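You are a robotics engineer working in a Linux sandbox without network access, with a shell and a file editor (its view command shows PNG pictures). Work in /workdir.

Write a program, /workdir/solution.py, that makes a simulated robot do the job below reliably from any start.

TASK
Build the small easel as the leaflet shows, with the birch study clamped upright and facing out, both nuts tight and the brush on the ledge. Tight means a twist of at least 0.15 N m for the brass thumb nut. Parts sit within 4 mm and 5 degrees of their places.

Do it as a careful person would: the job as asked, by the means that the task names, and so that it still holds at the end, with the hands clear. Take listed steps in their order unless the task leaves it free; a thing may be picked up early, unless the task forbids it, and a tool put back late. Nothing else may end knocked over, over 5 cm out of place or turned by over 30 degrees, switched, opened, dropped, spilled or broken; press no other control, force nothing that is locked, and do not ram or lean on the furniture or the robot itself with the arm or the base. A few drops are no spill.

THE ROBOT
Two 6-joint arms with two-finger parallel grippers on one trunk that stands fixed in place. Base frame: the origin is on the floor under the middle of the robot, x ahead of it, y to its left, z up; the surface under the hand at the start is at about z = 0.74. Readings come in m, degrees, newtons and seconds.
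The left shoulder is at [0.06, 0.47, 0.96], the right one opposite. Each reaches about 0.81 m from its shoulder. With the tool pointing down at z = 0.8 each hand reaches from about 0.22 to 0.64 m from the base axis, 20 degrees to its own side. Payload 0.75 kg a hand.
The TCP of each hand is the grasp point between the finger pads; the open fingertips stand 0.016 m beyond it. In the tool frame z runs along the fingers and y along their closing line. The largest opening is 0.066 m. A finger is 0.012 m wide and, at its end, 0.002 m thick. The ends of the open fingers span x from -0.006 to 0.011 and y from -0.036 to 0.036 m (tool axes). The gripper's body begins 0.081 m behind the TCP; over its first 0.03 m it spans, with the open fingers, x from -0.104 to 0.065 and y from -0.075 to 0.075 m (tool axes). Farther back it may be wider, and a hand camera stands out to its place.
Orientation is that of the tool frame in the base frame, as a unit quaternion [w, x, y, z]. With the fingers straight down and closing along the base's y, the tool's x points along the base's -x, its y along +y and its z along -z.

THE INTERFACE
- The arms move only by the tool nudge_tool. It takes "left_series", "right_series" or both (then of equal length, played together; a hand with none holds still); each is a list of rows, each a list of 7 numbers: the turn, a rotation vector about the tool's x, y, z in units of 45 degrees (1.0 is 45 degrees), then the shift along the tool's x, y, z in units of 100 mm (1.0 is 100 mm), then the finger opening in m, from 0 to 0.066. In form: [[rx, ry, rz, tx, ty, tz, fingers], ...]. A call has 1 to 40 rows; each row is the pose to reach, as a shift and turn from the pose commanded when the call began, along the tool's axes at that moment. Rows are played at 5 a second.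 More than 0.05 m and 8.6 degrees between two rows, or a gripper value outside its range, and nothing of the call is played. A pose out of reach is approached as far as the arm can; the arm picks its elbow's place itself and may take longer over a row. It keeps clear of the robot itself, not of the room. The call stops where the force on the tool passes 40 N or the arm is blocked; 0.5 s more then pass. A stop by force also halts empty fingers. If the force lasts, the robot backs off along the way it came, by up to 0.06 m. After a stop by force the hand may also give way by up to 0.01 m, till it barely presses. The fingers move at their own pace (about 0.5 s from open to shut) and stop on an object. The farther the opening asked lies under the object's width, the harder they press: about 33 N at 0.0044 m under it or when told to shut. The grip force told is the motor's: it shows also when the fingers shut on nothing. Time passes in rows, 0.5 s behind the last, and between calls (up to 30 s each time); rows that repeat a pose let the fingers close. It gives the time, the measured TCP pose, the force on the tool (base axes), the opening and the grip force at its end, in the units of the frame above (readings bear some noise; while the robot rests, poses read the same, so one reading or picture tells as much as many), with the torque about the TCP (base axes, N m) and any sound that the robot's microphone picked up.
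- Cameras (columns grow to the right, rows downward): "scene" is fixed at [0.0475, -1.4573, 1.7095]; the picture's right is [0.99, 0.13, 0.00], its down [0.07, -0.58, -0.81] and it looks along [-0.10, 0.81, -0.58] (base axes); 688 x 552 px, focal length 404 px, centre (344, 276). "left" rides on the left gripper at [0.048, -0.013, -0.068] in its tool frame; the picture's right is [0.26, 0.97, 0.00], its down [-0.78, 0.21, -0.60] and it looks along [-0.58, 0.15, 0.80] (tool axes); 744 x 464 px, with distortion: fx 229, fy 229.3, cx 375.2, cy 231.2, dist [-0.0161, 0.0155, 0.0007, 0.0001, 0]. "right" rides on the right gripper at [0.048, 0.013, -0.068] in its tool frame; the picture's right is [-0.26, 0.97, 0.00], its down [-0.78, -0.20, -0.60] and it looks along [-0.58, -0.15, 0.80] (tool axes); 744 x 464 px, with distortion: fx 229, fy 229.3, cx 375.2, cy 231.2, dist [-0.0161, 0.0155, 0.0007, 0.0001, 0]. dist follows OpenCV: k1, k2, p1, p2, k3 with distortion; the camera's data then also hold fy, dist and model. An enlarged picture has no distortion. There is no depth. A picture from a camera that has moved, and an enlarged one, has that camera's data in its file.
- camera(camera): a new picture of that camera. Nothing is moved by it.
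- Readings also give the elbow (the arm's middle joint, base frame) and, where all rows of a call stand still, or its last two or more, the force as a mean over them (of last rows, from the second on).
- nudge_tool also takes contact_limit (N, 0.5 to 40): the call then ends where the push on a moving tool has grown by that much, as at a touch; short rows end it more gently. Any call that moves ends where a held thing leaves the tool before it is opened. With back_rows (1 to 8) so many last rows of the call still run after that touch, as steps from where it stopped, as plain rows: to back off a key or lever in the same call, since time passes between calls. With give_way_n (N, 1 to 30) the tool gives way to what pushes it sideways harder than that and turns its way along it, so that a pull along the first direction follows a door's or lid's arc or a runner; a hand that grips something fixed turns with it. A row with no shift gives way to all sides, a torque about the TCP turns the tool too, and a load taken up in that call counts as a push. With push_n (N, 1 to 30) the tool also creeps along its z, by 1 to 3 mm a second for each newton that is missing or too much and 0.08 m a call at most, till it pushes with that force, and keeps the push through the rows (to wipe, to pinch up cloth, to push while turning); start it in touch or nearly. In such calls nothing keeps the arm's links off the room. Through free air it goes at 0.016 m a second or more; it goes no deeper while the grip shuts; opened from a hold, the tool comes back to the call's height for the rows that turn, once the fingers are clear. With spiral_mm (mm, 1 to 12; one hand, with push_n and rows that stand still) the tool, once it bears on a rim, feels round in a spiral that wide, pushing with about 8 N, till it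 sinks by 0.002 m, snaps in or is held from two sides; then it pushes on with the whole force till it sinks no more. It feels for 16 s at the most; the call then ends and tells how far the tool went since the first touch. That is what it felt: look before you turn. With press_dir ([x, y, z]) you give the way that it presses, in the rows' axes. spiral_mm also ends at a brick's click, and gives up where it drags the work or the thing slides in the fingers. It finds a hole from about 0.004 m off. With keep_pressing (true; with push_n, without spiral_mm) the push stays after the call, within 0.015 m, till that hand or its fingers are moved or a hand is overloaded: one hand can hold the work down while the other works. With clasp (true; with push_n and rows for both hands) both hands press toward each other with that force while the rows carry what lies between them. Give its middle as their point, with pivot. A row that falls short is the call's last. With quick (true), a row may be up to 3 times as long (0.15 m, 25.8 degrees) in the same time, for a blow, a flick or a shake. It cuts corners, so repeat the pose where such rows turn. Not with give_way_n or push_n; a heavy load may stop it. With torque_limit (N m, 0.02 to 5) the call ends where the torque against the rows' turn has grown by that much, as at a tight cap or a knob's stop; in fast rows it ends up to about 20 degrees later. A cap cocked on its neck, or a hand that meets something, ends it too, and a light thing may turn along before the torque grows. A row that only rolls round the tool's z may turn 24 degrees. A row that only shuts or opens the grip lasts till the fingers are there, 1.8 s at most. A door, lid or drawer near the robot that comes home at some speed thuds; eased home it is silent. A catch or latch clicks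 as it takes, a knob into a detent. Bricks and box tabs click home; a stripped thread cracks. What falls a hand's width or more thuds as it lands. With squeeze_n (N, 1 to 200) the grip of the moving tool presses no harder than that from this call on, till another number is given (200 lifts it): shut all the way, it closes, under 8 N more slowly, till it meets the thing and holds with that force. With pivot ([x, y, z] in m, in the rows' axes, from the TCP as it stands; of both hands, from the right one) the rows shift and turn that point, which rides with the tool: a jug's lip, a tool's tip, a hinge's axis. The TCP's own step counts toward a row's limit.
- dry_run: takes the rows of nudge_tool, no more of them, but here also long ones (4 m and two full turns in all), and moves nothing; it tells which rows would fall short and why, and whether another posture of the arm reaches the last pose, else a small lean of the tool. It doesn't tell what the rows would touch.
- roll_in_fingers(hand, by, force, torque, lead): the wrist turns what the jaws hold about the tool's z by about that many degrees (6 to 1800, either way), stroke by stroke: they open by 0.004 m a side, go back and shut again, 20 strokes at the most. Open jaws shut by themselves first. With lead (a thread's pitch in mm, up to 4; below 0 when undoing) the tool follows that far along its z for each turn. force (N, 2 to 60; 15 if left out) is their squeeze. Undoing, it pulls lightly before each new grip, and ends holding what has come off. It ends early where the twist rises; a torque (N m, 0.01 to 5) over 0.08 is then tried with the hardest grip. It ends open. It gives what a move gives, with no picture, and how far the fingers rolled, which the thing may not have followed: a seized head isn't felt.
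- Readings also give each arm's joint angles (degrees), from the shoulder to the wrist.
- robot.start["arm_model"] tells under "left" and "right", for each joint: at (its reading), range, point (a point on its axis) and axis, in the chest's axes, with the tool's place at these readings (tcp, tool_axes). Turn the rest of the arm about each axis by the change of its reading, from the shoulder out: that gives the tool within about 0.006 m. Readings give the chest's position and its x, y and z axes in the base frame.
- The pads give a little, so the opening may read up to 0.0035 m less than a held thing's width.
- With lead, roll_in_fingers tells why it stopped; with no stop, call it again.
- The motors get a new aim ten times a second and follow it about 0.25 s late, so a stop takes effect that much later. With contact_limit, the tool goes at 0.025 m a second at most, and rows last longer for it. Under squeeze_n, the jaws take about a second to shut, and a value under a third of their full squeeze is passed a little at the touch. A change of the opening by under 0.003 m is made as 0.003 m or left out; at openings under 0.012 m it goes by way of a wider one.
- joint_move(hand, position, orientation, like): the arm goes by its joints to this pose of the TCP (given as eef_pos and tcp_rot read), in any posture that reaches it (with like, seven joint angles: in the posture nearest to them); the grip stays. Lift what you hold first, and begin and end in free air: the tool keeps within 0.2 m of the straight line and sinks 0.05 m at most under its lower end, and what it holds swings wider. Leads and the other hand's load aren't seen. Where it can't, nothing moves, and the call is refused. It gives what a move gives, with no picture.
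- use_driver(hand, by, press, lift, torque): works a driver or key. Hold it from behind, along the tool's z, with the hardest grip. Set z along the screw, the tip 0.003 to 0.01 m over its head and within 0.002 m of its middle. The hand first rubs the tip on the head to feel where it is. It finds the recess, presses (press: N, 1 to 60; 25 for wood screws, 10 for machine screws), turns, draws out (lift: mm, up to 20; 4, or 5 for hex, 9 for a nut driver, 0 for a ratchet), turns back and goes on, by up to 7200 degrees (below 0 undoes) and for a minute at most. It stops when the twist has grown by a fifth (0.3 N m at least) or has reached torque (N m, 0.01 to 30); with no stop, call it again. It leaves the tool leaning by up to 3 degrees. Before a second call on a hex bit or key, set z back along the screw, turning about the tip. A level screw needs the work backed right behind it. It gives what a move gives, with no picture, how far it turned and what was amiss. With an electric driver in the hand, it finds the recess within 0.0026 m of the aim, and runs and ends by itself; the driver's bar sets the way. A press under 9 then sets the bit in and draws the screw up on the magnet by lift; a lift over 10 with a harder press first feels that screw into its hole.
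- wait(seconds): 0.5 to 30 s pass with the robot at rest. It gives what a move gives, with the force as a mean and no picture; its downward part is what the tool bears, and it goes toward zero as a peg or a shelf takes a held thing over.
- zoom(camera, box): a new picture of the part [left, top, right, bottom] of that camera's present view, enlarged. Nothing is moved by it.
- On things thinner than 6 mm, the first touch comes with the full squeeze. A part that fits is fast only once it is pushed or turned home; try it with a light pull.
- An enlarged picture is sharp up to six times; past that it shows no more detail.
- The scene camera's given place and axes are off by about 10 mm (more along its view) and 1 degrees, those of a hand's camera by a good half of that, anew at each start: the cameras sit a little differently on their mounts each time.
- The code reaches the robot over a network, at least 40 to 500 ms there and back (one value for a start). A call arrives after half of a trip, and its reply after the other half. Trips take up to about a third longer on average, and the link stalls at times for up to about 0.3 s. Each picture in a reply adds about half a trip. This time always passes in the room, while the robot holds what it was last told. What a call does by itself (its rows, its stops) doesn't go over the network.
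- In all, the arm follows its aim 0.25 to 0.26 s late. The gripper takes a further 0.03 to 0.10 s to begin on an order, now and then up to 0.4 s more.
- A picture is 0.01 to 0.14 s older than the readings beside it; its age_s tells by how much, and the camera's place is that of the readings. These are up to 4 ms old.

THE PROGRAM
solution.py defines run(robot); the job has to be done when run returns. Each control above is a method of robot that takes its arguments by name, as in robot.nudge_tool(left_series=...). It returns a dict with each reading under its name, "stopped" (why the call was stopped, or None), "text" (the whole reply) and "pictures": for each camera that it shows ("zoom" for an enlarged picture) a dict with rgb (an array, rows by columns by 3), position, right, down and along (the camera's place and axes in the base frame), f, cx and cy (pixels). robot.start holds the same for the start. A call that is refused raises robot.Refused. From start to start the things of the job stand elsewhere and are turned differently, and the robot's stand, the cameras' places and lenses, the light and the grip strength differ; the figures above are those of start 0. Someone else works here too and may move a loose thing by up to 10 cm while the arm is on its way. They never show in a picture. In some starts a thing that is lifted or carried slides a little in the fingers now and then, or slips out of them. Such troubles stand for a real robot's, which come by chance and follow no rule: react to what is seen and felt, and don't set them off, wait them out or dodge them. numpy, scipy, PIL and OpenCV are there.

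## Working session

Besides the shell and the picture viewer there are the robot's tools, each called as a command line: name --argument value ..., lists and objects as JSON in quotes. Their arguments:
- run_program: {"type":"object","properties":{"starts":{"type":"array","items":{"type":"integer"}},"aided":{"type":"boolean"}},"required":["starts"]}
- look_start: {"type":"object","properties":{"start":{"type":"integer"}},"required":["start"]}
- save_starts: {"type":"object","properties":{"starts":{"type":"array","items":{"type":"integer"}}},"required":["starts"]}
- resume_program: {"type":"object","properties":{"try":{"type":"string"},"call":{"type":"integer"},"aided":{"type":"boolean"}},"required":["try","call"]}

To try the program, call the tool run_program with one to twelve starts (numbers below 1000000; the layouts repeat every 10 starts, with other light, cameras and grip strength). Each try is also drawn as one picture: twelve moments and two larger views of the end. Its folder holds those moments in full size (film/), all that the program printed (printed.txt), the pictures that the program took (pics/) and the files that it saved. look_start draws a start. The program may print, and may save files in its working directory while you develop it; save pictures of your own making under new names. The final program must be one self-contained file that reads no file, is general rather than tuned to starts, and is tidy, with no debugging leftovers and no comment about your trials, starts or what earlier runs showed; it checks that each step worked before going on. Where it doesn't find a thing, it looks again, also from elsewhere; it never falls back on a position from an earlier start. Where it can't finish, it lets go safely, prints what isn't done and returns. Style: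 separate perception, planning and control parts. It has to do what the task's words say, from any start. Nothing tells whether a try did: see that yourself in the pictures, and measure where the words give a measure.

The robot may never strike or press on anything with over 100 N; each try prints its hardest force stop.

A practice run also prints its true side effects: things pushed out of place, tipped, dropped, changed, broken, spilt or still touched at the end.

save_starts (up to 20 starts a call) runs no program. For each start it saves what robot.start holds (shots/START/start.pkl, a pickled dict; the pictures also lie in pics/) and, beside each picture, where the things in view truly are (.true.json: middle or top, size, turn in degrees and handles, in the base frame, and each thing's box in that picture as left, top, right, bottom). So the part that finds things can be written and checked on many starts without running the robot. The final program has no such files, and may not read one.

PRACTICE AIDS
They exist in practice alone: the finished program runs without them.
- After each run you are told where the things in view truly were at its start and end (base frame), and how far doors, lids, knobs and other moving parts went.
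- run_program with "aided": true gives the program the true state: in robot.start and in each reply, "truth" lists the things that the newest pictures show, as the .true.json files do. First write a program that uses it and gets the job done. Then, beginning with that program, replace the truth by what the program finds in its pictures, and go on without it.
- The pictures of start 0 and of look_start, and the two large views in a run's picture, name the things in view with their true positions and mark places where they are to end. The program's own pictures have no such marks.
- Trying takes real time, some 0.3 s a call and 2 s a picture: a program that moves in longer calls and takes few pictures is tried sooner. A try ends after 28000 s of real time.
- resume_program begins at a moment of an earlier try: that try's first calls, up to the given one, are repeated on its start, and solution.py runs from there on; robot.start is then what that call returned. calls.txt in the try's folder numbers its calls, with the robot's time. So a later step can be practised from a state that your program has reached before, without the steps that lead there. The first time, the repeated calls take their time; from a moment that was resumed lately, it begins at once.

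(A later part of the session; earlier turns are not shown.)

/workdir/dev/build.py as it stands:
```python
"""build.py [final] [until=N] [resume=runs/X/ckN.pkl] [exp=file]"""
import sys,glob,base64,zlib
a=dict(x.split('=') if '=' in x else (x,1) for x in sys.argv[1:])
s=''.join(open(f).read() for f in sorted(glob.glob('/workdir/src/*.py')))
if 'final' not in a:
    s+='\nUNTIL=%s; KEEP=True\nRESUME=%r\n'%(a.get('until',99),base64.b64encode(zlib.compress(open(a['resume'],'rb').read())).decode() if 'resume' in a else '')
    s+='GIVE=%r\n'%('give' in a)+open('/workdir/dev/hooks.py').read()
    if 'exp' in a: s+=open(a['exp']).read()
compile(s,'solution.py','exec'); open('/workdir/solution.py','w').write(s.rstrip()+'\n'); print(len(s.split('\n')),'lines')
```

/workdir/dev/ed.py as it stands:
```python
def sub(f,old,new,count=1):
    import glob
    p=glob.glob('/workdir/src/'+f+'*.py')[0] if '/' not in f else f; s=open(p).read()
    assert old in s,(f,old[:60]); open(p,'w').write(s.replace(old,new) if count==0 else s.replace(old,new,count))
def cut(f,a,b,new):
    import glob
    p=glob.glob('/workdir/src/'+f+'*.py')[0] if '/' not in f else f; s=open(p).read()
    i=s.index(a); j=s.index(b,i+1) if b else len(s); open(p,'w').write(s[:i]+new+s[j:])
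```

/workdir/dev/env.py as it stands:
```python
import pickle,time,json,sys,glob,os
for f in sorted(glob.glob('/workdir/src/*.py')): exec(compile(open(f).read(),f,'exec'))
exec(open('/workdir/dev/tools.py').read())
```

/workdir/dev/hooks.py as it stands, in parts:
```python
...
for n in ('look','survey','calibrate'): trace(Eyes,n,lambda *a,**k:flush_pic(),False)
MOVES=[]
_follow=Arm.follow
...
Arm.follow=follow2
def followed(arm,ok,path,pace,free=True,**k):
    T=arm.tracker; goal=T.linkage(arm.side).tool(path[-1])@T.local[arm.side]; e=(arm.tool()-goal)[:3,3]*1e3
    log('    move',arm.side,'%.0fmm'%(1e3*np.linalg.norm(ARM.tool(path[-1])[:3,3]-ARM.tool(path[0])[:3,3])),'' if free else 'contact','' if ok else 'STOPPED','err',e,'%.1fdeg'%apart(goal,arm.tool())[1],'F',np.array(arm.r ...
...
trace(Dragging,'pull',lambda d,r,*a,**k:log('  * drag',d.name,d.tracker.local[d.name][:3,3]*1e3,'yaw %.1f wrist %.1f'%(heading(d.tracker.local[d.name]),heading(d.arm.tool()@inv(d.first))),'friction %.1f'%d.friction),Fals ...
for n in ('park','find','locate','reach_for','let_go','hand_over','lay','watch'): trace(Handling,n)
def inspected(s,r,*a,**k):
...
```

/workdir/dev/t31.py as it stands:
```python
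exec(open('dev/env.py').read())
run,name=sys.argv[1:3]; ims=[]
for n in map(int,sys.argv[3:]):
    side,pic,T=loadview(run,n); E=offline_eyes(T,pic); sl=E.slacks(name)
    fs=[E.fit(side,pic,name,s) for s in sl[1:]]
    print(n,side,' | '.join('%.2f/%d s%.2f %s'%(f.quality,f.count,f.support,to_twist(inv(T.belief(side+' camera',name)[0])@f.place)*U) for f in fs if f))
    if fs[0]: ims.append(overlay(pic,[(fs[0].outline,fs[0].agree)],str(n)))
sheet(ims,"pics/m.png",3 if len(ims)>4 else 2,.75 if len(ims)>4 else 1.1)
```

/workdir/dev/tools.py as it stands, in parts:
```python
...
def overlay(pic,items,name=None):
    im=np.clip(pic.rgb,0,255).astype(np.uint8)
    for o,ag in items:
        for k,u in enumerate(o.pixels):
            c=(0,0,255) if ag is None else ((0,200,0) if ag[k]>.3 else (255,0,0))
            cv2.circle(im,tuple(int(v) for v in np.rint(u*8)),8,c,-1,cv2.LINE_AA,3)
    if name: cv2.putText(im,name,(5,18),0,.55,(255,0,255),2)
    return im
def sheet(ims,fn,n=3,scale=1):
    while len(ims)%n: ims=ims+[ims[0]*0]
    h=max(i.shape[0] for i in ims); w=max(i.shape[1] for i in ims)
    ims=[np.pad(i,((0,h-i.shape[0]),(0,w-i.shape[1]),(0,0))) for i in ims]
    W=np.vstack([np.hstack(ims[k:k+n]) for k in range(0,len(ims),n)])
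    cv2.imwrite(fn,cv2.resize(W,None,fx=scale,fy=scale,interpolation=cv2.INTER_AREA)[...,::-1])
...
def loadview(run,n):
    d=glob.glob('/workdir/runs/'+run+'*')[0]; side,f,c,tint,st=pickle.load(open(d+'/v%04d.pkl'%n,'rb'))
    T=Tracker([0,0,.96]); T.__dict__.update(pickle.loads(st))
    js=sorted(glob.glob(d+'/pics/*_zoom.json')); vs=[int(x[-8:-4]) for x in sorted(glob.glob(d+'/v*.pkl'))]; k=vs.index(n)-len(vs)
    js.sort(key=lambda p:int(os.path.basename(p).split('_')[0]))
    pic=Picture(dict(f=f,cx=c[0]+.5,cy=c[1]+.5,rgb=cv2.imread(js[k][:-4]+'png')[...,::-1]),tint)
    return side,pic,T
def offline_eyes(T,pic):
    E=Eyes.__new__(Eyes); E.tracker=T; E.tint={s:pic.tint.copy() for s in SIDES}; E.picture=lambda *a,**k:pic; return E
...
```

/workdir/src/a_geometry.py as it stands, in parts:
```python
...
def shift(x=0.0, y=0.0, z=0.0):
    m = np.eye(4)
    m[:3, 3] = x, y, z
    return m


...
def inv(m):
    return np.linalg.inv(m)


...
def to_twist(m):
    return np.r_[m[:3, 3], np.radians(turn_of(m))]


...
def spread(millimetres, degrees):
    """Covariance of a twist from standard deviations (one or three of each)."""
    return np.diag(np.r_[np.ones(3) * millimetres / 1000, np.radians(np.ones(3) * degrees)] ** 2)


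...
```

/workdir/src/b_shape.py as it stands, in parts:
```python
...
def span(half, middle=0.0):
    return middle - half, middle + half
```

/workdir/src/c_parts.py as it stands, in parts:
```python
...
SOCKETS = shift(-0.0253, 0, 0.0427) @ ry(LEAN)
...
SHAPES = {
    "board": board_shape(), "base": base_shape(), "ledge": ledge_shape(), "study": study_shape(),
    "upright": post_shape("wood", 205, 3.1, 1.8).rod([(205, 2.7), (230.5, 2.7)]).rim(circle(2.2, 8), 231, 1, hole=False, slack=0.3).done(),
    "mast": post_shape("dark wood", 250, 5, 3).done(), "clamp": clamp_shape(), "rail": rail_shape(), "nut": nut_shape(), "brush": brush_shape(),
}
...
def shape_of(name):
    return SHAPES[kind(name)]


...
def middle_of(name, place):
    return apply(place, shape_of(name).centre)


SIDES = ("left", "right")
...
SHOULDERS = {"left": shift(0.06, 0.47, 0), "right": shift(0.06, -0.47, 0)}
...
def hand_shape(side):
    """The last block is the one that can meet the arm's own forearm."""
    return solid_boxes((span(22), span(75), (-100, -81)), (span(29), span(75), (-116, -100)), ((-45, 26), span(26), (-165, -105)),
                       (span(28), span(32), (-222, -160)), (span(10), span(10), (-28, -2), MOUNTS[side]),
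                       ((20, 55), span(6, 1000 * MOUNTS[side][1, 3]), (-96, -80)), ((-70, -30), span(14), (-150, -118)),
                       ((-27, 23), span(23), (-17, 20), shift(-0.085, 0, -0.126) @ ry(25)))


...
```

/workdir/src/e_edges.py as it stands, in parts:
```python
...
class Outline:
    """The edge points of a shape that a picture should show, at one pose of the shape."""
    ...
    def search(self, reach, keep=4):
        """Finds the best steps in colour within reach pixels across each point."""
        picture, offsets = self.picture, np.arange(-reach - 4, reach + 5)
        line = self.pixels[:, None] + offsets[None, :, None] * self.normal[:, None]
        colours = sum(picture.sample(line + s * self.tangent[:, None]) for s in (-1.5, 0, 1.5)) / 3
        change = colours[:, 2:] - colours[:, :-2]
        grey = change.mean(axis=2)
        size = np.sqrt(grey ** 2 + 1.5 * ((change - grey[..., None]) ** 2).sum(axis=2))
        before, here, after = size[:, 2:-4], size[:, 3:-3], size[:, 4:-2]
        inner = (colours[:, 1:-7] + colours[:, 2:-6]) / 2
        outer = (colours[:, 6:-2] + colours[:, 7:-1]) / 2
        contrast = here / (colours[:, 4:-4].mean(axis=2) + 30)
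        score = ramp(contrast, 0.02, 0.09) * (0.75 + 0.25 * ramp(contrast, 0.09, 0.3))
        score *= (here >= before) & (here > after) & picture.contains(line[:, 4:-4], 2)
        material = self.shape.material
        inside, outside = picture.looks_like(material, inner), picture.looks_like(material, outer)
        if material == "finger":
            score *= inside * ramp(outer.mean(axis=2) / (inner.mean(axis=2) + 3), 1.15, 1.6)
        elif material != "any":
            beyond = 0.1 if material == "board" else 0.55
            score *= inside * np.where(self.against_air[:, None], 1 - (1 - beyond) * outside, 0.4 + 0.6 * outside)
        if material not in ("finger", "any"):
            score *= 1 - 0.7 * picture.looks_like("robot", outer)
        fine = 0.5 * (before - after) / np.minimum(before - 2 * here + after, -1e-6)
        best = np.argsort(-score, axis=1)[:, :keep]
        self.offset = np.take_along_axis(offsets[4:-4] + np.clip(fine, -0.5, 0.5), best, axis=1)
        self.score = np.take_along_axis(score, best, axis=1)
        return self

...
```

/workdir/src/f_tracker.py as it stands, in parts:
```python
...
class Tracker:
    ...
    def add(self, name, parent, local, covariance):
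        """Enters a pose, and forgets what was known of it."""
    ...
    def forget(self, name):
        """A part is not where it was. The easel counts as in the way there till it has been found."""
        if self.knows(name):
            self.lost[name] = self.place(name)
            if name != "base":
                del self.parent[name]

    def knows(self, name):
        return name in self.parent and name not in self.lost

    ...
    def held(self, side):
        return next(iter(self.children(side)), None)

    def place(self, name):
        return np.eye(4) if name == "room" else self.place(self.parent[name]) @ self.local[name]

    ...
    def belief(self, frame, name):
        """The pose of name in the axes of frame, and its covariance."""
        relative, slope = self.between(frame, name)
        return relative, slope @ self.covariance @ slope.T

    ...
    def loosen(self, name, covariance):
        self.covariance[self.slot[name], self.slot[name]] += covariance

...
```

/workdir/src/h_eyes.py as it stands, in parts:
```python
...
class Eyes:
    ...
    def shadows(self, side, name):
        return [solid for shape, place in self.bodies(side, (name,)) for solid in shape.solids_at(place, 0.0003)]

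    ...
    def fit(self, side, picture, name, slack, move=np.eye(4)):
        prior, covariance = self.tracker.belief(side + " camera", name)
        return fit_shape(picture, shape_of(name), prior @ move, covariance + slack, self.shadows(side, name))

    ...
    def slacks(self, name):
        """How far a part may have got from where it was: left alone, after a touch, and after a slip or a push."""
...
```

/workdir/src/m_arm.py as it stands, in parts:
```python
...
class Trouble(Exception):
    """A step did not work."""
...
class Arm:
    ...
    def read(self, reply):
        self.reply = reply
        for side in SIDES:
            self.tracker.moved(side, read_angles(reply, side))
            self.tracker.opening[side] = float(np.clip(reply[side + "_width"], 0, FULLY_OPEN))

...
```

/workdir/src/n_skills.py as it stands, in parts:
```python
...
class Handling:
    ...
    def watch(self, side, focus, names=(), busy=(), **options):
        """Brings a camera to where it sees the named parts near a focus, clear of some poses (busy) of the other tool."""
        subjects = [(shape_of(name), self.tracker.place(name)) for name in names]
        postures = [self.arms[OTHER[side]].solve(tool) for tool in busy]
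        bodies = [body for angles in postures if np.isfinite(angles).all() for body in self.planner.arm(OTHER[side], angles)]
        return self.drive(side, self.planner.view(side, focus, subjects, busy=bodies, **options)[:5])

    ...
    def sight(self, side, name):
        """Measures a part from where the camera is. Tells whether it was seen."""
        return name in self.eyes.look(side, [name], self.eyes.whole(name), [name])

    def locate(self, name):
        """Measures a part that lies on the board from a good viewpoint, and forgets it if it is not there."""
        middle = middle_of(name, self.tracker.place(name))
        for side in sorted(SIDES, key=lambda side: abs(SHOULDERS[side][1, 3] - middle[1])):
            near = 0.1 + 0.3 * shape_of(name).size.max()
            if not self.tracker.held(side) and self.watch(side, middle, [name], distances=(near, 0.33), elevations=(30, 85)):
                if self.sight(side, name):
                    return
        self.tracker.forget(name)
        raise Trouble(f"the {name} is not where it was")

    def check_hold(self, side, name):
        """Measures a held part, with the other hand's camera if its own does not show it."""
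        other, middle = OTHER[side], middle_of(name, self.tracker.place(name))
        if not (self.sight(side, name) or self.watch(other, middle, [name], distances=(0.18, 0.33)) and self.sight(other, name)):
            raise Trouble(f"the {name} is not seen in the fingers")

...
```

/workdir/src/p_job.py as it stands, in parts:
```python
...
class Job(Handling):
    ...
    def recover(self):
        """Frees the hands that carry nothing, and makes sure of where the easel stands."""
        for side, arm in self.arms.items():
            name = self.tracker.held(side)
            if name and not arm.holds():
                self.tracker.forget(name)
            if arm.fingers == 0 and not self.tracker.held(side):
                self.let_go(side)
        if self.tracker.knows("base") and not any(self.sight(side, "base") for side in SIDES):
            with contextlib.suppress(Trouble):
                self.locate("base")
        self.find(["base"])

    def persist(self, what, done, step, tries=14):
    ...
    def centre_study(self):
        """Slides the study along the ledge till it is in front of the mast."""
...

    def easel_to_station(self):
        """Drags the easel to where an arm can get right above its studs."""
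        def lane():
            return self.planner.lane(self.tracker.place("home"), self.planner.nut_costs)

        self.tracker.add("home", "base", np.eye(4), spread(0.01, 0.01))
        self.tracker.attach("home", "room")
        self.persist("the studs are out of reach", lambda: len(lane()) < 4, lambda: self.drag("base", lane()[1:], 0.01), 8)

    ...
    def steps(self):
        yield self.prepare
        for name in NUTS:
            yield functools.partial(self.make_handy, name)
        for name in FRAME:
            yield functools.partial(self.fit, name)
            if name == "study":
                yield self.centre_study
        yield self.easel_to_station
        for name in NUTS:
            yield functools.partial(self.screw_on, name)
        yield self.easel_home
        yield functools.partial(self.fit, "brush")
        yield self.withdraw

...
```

View /workdir/pics/m.png

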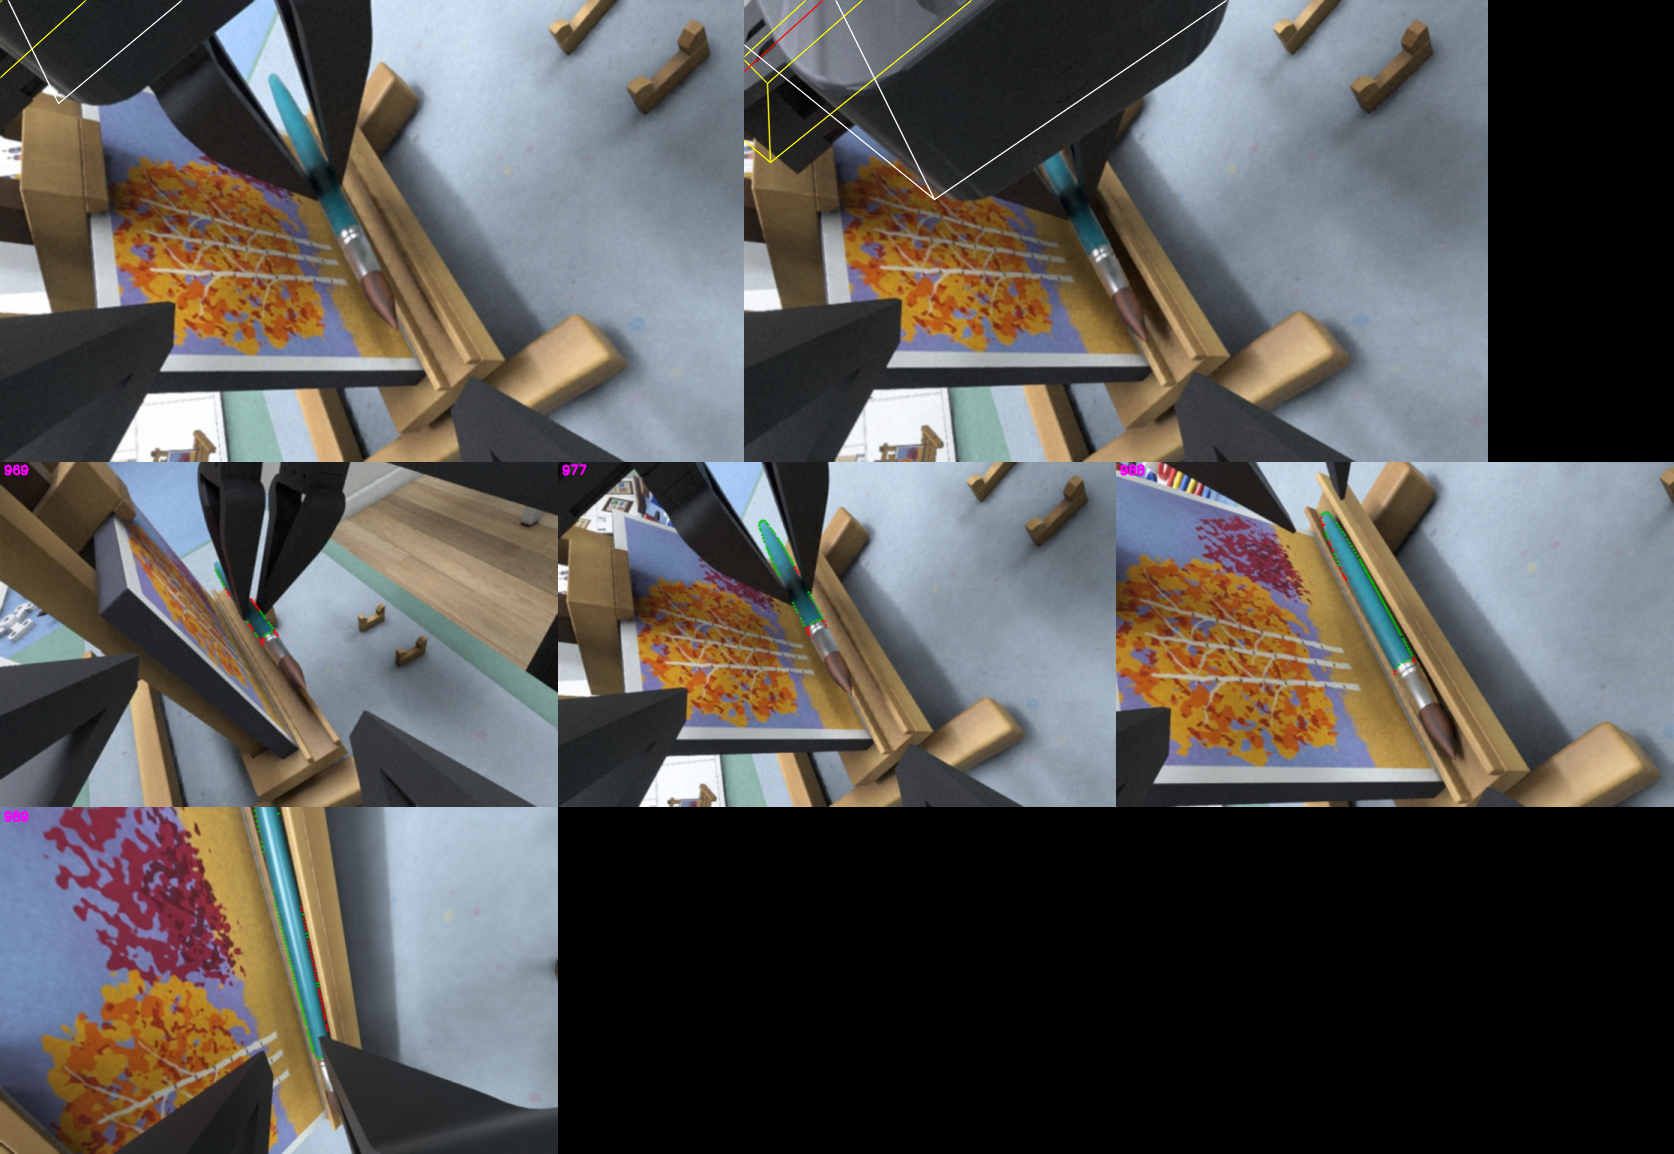

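```bash
cd /workdir && python - <<'E'
exec(open('dev/ed.py').read())
sub('e_','if material not in ("finger", "any"):','if material not in ("finger", "any", "teal"):')
sub('c_','((-27, 23), span(23), (-17, 20), shift','((-28, 23), span(23), (-17, 21), shift')
E
python dev/t31.py 029 brush 955 962 966 969 977 981 988 989; cat > dev/t39.py <<'E'
exec(open('dev/env.py').read())
ims=[]
for n in (988,989):
    side,pic,T=loadview('029',n); E=offline_eyes(T,pic)
    T.add('brush','base',SOCKETS@shift(-.0302,.005,.0189),shape_of('brush').spread(1.5,1.2))
    f=E.fit(side,pic,'brush',E.slacks('brush')[1]); print(f.quality,f.support,to_twist(inv(T.belief(side+' camera','brush')[0])@f.place)*U)
    o=Outline(pic,SHAPES['brush'],T.belief(side+' camera','brush')[0],E.shadows(side,'brush'))
    im=overlay(pic,[(o,None),(f.outline,f.agree)]); c=o.pixels.mean(axis=0).astype(int); c[1]=np.clip(c[1],150,300)
    ims.append(cv2.resize(im[c[1]-150:c[1]+150,c[0]-130:c[0]+130],None,fx=3,fy=3))
sheet(ims,'pics/m.png',2)
E
python dev/t39.py
```

```text
955 right 1.00/120 s0.97 [ 1.46  6.64  0.56  0.21 -0.09 -0.01] | 0.62/93 s0.07 [  1.6  -25.65  -1.09   2.66   0.04   0.21]
962 right 0.89/86 s0.66 [ 0.05 -0.96 -0.04 -1.93  0.03 -0.56] | 0.88/85 s0.64 [-0.01 -1.4   0.31 -1.92  0.06 -0.56]
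966 left 0.56/28 s0.38 [ 0.05  0.17 -0.47  1.5   0.03  0.28] | 0.55/29 s0.37 [ 0.22  0.47 -0.24  1.34  0.12  0.32]
969 left 0.46/43 s0.28 [ 0.05 -0.25 -0.46  1.53  0.02  0.24] | 0.47/42 s0.30 [ 0.16 -0.1  -0.31  1.48  0.07  0.23]
977 left 0.73/70 s0.42 [ 0.07  0.25 -0.53  1.97  0.    0.19] | 0.71/71 s0.38 [0.11 0.81 0.01 2.17 0.11 0.18]
981 left 0.76/76 s0.18 [ 0.07 -0.18 -0.28  0.4   0.02 -0.25] | 0.74/82 s0.44 [ 0.05  2.6  -2.44 -2.05 -0.1  -0.21]
988 left 0.62/92 s0.49 [ 1.44  0.52 -1.87 -0.5  -0.03 -0.88] | 0.59/138 s0.45 [ 0.74 -4.11 -6.42 -1.73 -0.18 -0.56]
989 right 0.62/124 s0.51 [ 1.37  3.96 -1.15  1.63 -0.01 -0.23] | 0.15/124 s0.12 [ 4.97  2.77  1.7   0.82 -0.03 -1.25]
0.44202040792594305 0.2860195299610871 [ 1.02 -3.03  0.34  0.29 -0.03 -0.63]Traceback (most recent call last):
  File "/workdir/dev/t39.py", line 6, in <module>
    f=E.fit(side,pic,'brush',E.slacks('brush')[1]); print(f.quality,f.support,to_twist(inv(T.belief(side+' camera','brush')[0])@f.place)*U)
                                                          ^^^^^^^^^
AttributeError: 'NoneType' object has no attribute 'quality'
```

View /workdir/pics/m.png

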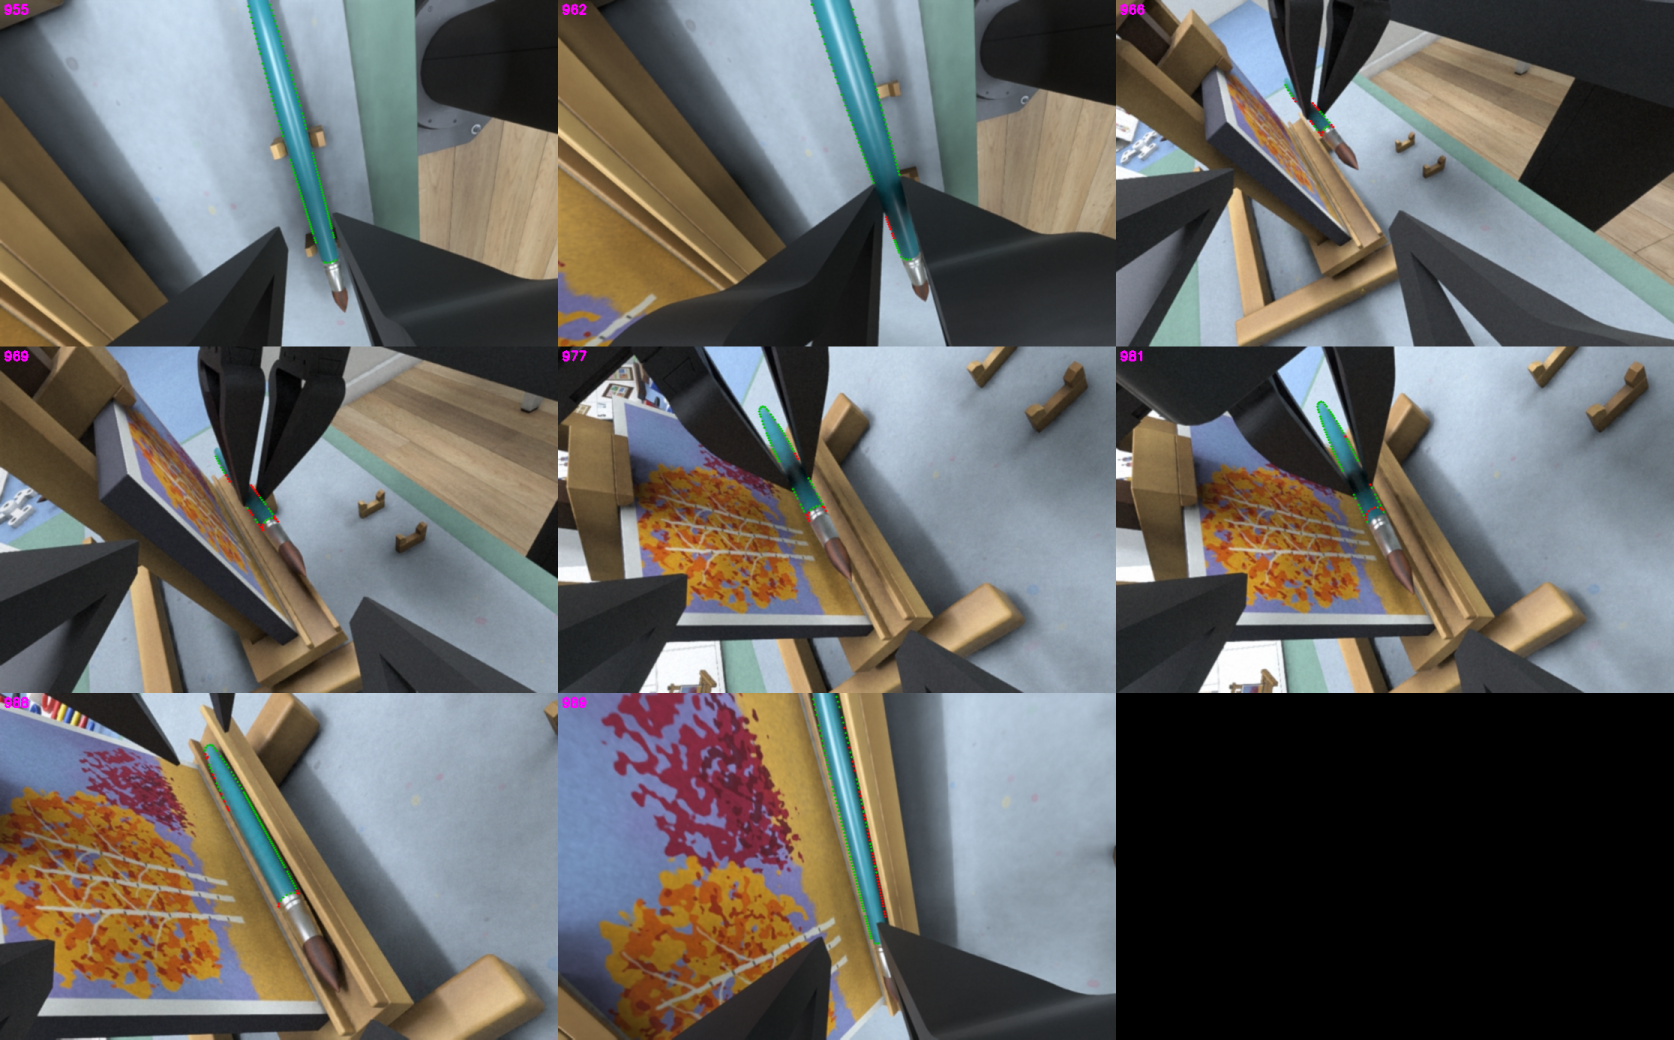

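```bash
cd /workdir && cat > dev/t39.py <<'E'
exec(open('dev/env.py').read())
ims=[]
for n in (988,989):
    side,pic,T=loadview('029',n); E=offline_eyes(T,pic)
    T.add('brush','base',SOCKETS@shift(-.0302,.005,.0189),shape_of('brush').spread(1.5,1.2))
    o=Outline(pic,SHAPES['brush'],T.belief(side+' camera','brush')[0],E.shadows(side,'brush')); print(len(o),T.belief(side+' camera','brush')[0][:3,3])
    ol=Outline(pic,SHAPES['ledge'],T.belief(side+' camera','ledge')[0],E.shadows(side,'ledge'))
    im=overlay(pic,[(o,np.ones(999)),(ol,None)]); c=o.pixels.mean(axis=0).astype(int); c[1]=np.clip(c[1],150,300)
    ims.append(cv2.resize(im[c[1]-150:c[1]+150,c[0]-130:c[0]+130],None,fx=3,fy=3))
sheet(ims,'pics/m.png',2)
E
python dev/t39.py
```

```text
139 [ 0.02 -0.1   0.2 ]
115 [ 0.01 -0.05  0.14]
```

View /workdir/pics/m.png

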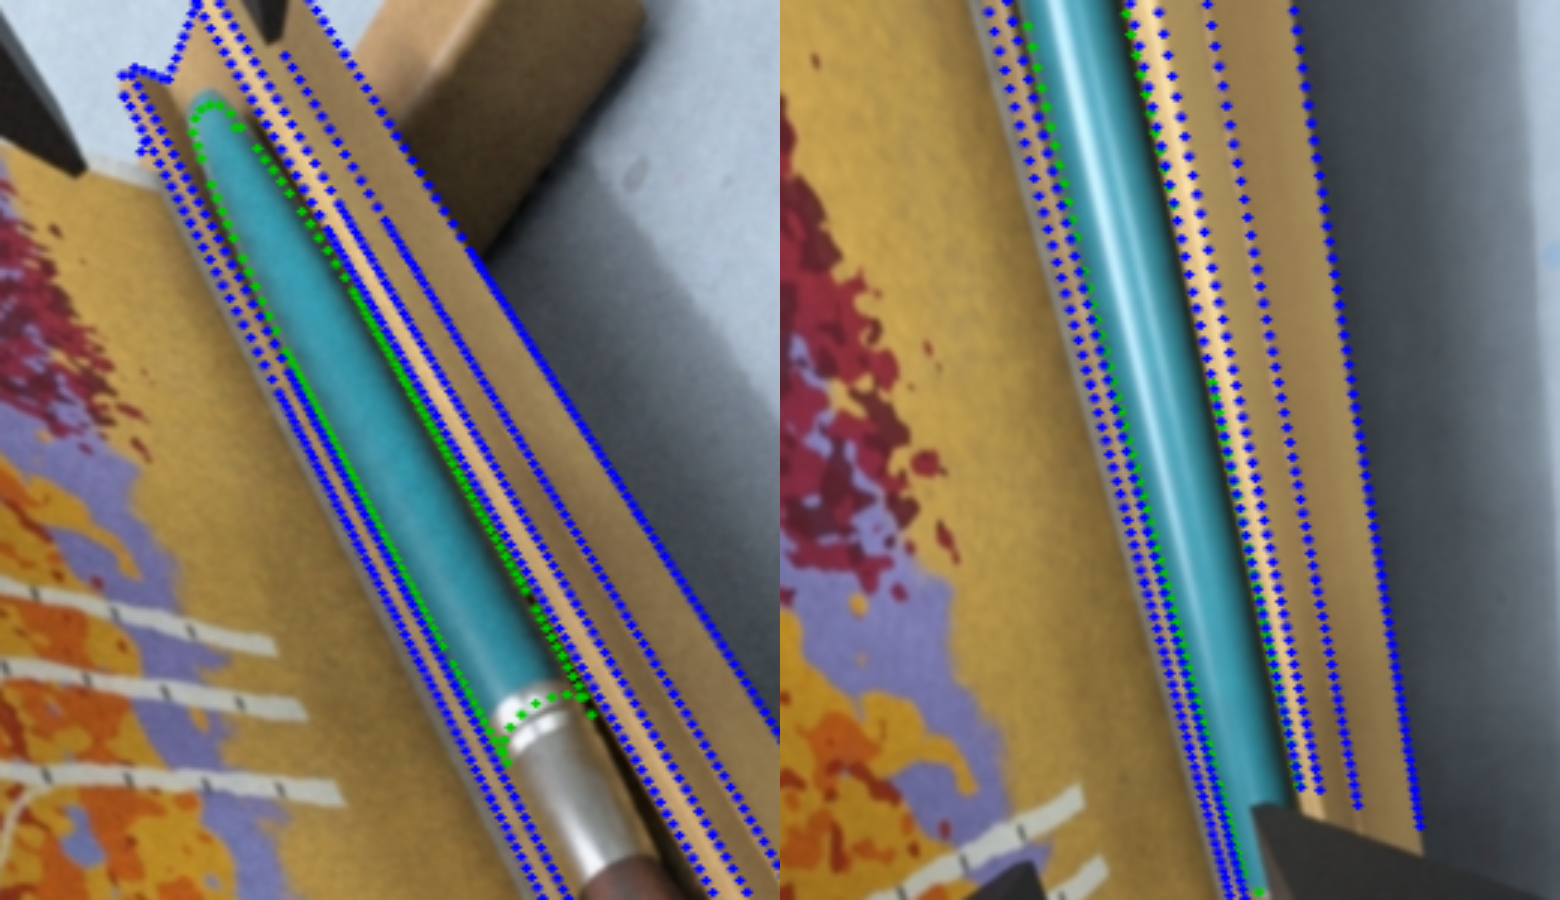

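```bash
cd /workdir && python dev/t31.py 029 study 969 974 977 988; grep -h "= study" runs/020*/log.txt runs/028*/log.txt runs/019*/log.txt| head; cat runs/028*/printed.txt | tail -3; grep -n "see.*study" runs/020*/log.txt | tail -5
```

```text
969 left 0.91/502 s0.79 [ 0.17  1.59 -0.36  0.07 -0.54  0.2 ] | 0.92/499 s0.78 [ 0.17  2.16  0.32 -0.14 -0.69  0.23]
974 left 0.91/394 s0.65 [ 0.17  1.47  0.05  0.13 -0.41  0.05] | 0.91/397 s0.64 [ 0.16  1.94  0.04  0.12 -0.53  0.11]
977 left 0.97/347 s0.77 [ 0.5   2.22 -0.37  0.25 -0.24 -0.02] | 0.92/344 s0.60 [-1.2   3.19 -0.35  0.2   0.24  0.21]
988 left 0.99/388 s0.96 [ 0.65  1.67 -0.31  0.12 -0.29  0.02] | 0.93/405 s0.16 [ 1.99  0.3  -1.78 -0.29 -0.75 -0.27]
Trying again: there is no way to handle the brush
Not done: the brush is not fitted
calls 974 clock 1764.7 real 1662 cpu 52
```

View /workdir/pics/m.png

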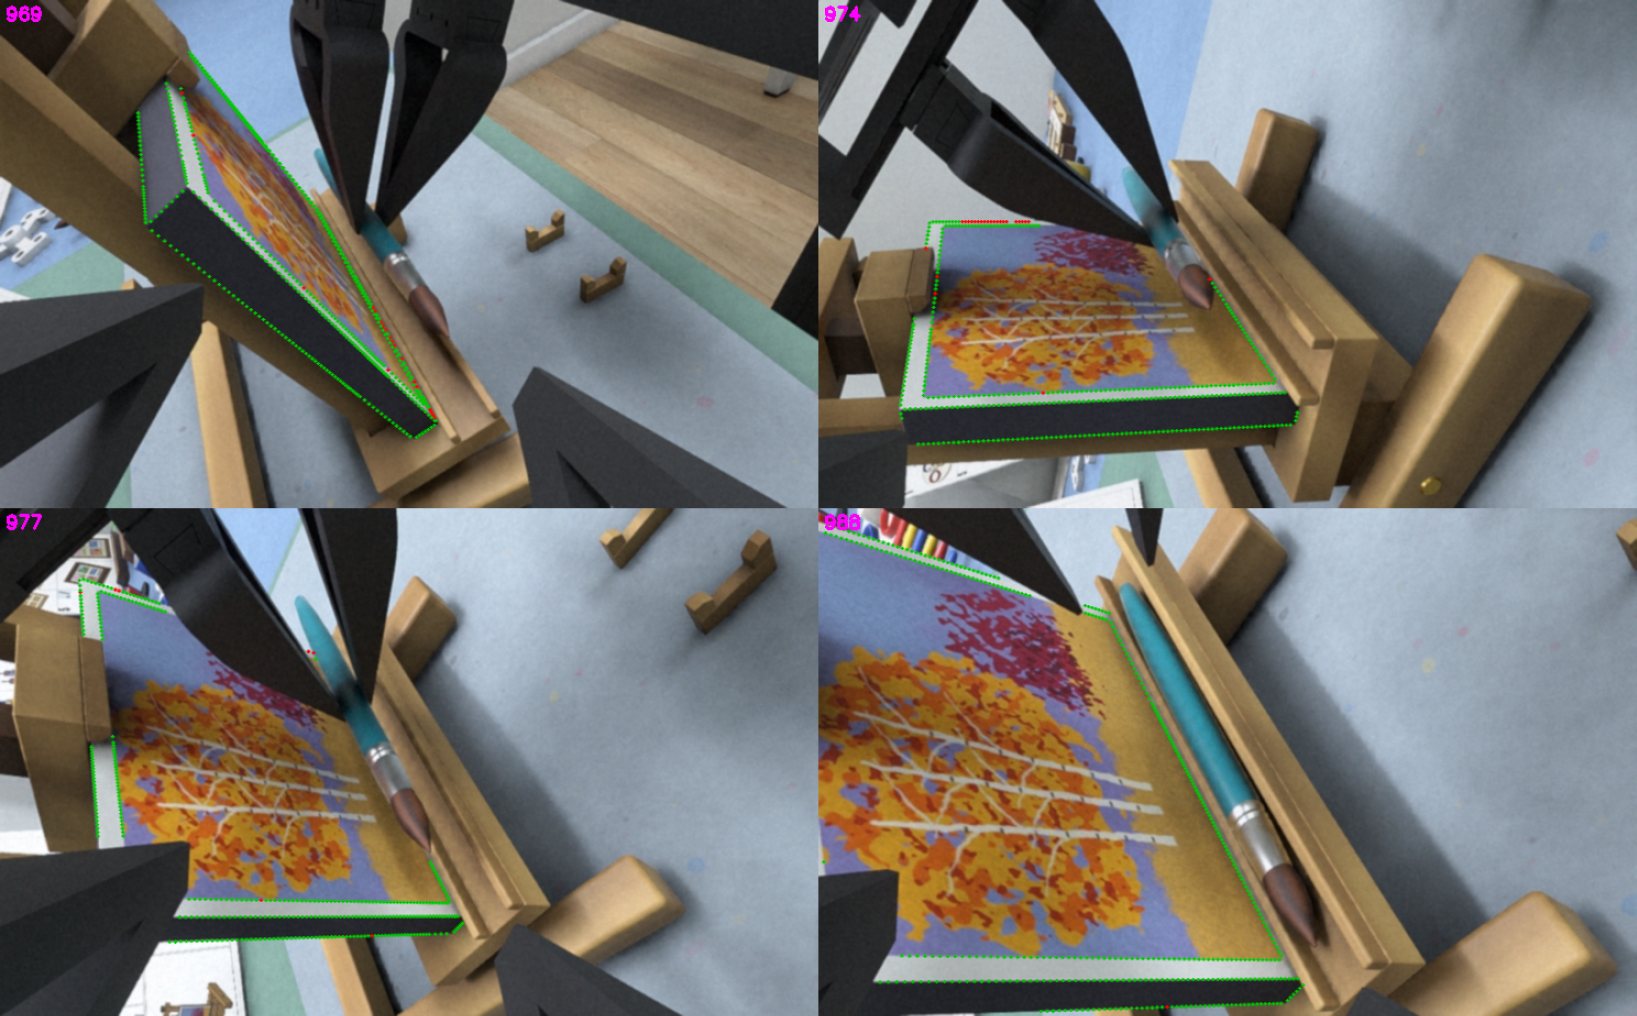

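```bash
cd /workdir && python - <<'E'
exec(open('dev/ed.py').read())
cut('n_','    def locate(self, name):','    def check_hold','''    def visit(self, name):
        """Measures a part from a good viewpoint. Tells whether it was seen."""
        middle, near = middle_of(name, self.tracker.place(name)), 0.1 + 0.3 * shape_of(name).size.max()
        sides = sorted(SIDES, key=lambda side: abs(SHOULDERS[side][1, 3] - middle[1]))
        return any(self.watch(side, middle, [name], distances=(near, 0.33), elevations=(20, 85)) and self.sight(side, name)
                   for side in sides if not self.tracker.held(side))

    def locate(self, name):
        """The same, but a part that is not there is forgotten."""
        if not self.visit(name):
            self.tracker.forget(name)
            raise Trouble(f"the {name} is not where it was")

''')
sub('p_','''        if self.tracker.knows("base") and not any(self.sight(side, "base") for side in SIDES):
            with contextlib.suppress(Trouble):
                self.locate("base")
''','''        if self.tracker.knows("base") and not (any(self.sight(side, "base") for side in SIDES) or self.visit("base")):
            self.tracker.forget("base")
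''')
sub('p_','''        yield self.easel_home
''','''        yield self.easel_home
        yield self.check_study
''')
sub('p_','''    def easel_to_station(self):''','''    def check_study(self):
        """The study may have crept along the ledge while the easel was dragged."""
        self.tracker.loosen("study", SHAPES["study"].spread((0.5, 3, 0.3), 0.3))
        self.persist("the study is not seen", lambda: self.visit("study"), lambda: None, 2)
        self.centre_study()

    def easel_to_station(self):''')
cut('dev/hooks.py','MOVES=[]','def followed','')
sub('dev/hooks.py',"'locate',","'visit',")
E
df -h /workdir | tail -1; du -sh runs runs/028*; python dev/build.py
```

```text
/dev/vda        252G  2.9G   79G   4% /
1.5G	runs
2870 lines
```

```bash
cd /workdir && cat dev/t28.py; (time python dev/t28.py 0 3 2>&1 | cut -c1-150) 2>&1 | tail -70
```

```text
exec(open('dev/env.py').read()); exec(open('dev/mock.py').read()); np.set_printoptions(precision=3)
for n in map(int,sys.argv[1]):
    T=world(n); P=Planner(T); print('layout',n,BASES[n],[k for k in LOOSE_PARTS if not T.knows(k)])
    for name in ('upright 1','upright 2','ledge','mast','study','clamp','rail','brush'):
        if not T.knows(name): continue
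        if name in sys.argv[2].split(','):
            pretend(T,P,name)
            if name=='study':
                r=P.grasp_along(name,P.seats(name)[:1]); print('   slide',T.local[name][1,3].round(3),r and (r[0],r[1].costs,apply(r[1].poses[0],PINCH)*1e3,describe(T,r[0],T.place(name)@r[1].poses[0])))
        if name=='brush': break
        T.add(name,'base',inv(T.place('base'))@P.seats(name)[0],spread(.1,.1))
        if name=='rail' and 'drag' in sys.argv[2]:
            t=time.time(); home=T.place('base'); L=P.lane(home,lambda p:2*P.nut_costs(p))
            print('  lane',len(L),L[-1,:2,3]-home[:2,3],P.nut_costs(L[-1:]),'%.1fs'%(time.time()-t))
            print('   nut q',[T.linkage('right').solve(L[-1]@SOCKETS@s@shift(z=h)@ry(180)).round() for s in FITTINGS_OF['nut'].seats[:1] for h in (.02,)])
            r=P.grasp_along('base',L[::-3][::-1]); print('   grasp',len(L[::-3]),r and (r[0],r[2],r[1].costs,apply(r[1].poses[0],PINCH)*1e3,describe(T,r[0],home@r[1].poses[0]),describe(T,r[0],L[-1]@r[1].poses[0])),'%.1fs'%(time.time()-t))
layout 0 (0.507, -0.12) []

real	0m0.496s
user	0m0.611s
sys	0m0.063s
```

```bash
cd /workdir && (python dev/t28.py 01234 "upright 1,upright 2,ledge,mast,study,clamp,rail,brush" > /tmp/a.txt 2>&1 &  python dev/t28.py 56789 "upright 1,upright 2,ledge,mast,study,clamp,rail,brush" > /tmp/b.txt 2>&1; wait); cat /tmp/a.txt /tmp/b.txt | awk '/^layout/{printf "\n%s ",$2} /picks/{printf "| %s ",substr($0,3,index($0,":")-3)} /cost/{printf "%s%s ",substr($1,1,1),$(($1=="hand")?4:3)} /NO|Error/{printf "!!%s ",$0} /slide/{printf "sl%s %s ",$2,$3}'
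```

```text
0 | upright 1 s1.2 | upright 2 h1.2 s0.0 | ledge h3.9 s2.0 | mast h1.2 s0.0 | study s1.9 sl-0.07 ('right', | clamp s0.6 | rail h1.4 s0.0 | brush s0.3 
1 | upright 1 s0.2 | upright 2 h1.2 s0.0 | ledge h2.8 s1.0 | mast s0.4 | study s1.9 sl-0.07 ('right', | clamp s0.4 | rail h1.4 s0.0 | brush s0.3 
2 | upright 1 s0.2 | upright 2 h1.2 s0.0 | ledge h2.8 s1.1 | mast s1.2 | study s1.9 sl-0.07 ('right', | clamp s0.3 | rail h1.4 s0.0 | brush s0.3 
3 | upright 1 s0.2 | upright 2 h1.2 s0.0 | ledge h2.7 s1.0 | mast s0.2 | study s1.9 sl-0.07 ('right', | clamp h2.4 s0.8 | rail h1.4 s0.0 | brush s0.3 
4 | upright 1 s0.2 | upright 2 h1.2 s0.0 | ledge h2.7 s1.0 | mast s0.2 | study s1.9 sl-0.07 ('right', | clamp h2.4 s0.4 | rail h1.3 s0.0 | brush s0.3 
5 | upright 1 s0.3 | upright 2 h1.2 s0.0 | ledge h2.7 s1.1 | mast h1.2 s0.0 | study s1.9 sl-0.07 ('right', | clamp s0.2 | rail h1.3 s0.0 | brush s0.3 
6 | upright 1 s0.2 | upright 2 h1.2 s0.0 | ledge h3.1 s1.5 | mast s0.4 | study s3.6 sl-0.06 ('right', | clamp h3.0 s1.3 | rail h1.3 s0.0 | brush s0.4 
7 | upright 1 s0.2 | upright 2 h1.2 s0.0 | ledge h2.6 s1.0 | mast s0.4 | study s1.9 sl-0.07 ('right', | clamp s0.5 | rail h1.3 s0.0 | brush s0.3 
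8 | upright 1 s0.2 | upright 2 h1.2 s0.0 | ledge h2.7 s1.0 | mast s0.2 | study s1.9 sl-0.07 ('right', | clamp h2.5 s0.4 | rail h1.3 s0.1 | brush s0.3 
9 | upright 1 s0.2 | upright 2 h1.2 s0.0 | ledge h2.6 s1.0 | mast s0.4 | study s1.9 sl-0.07 ('right', | clamp s0.2 | rail h1.4 s0.1 | brush s0.3 
```

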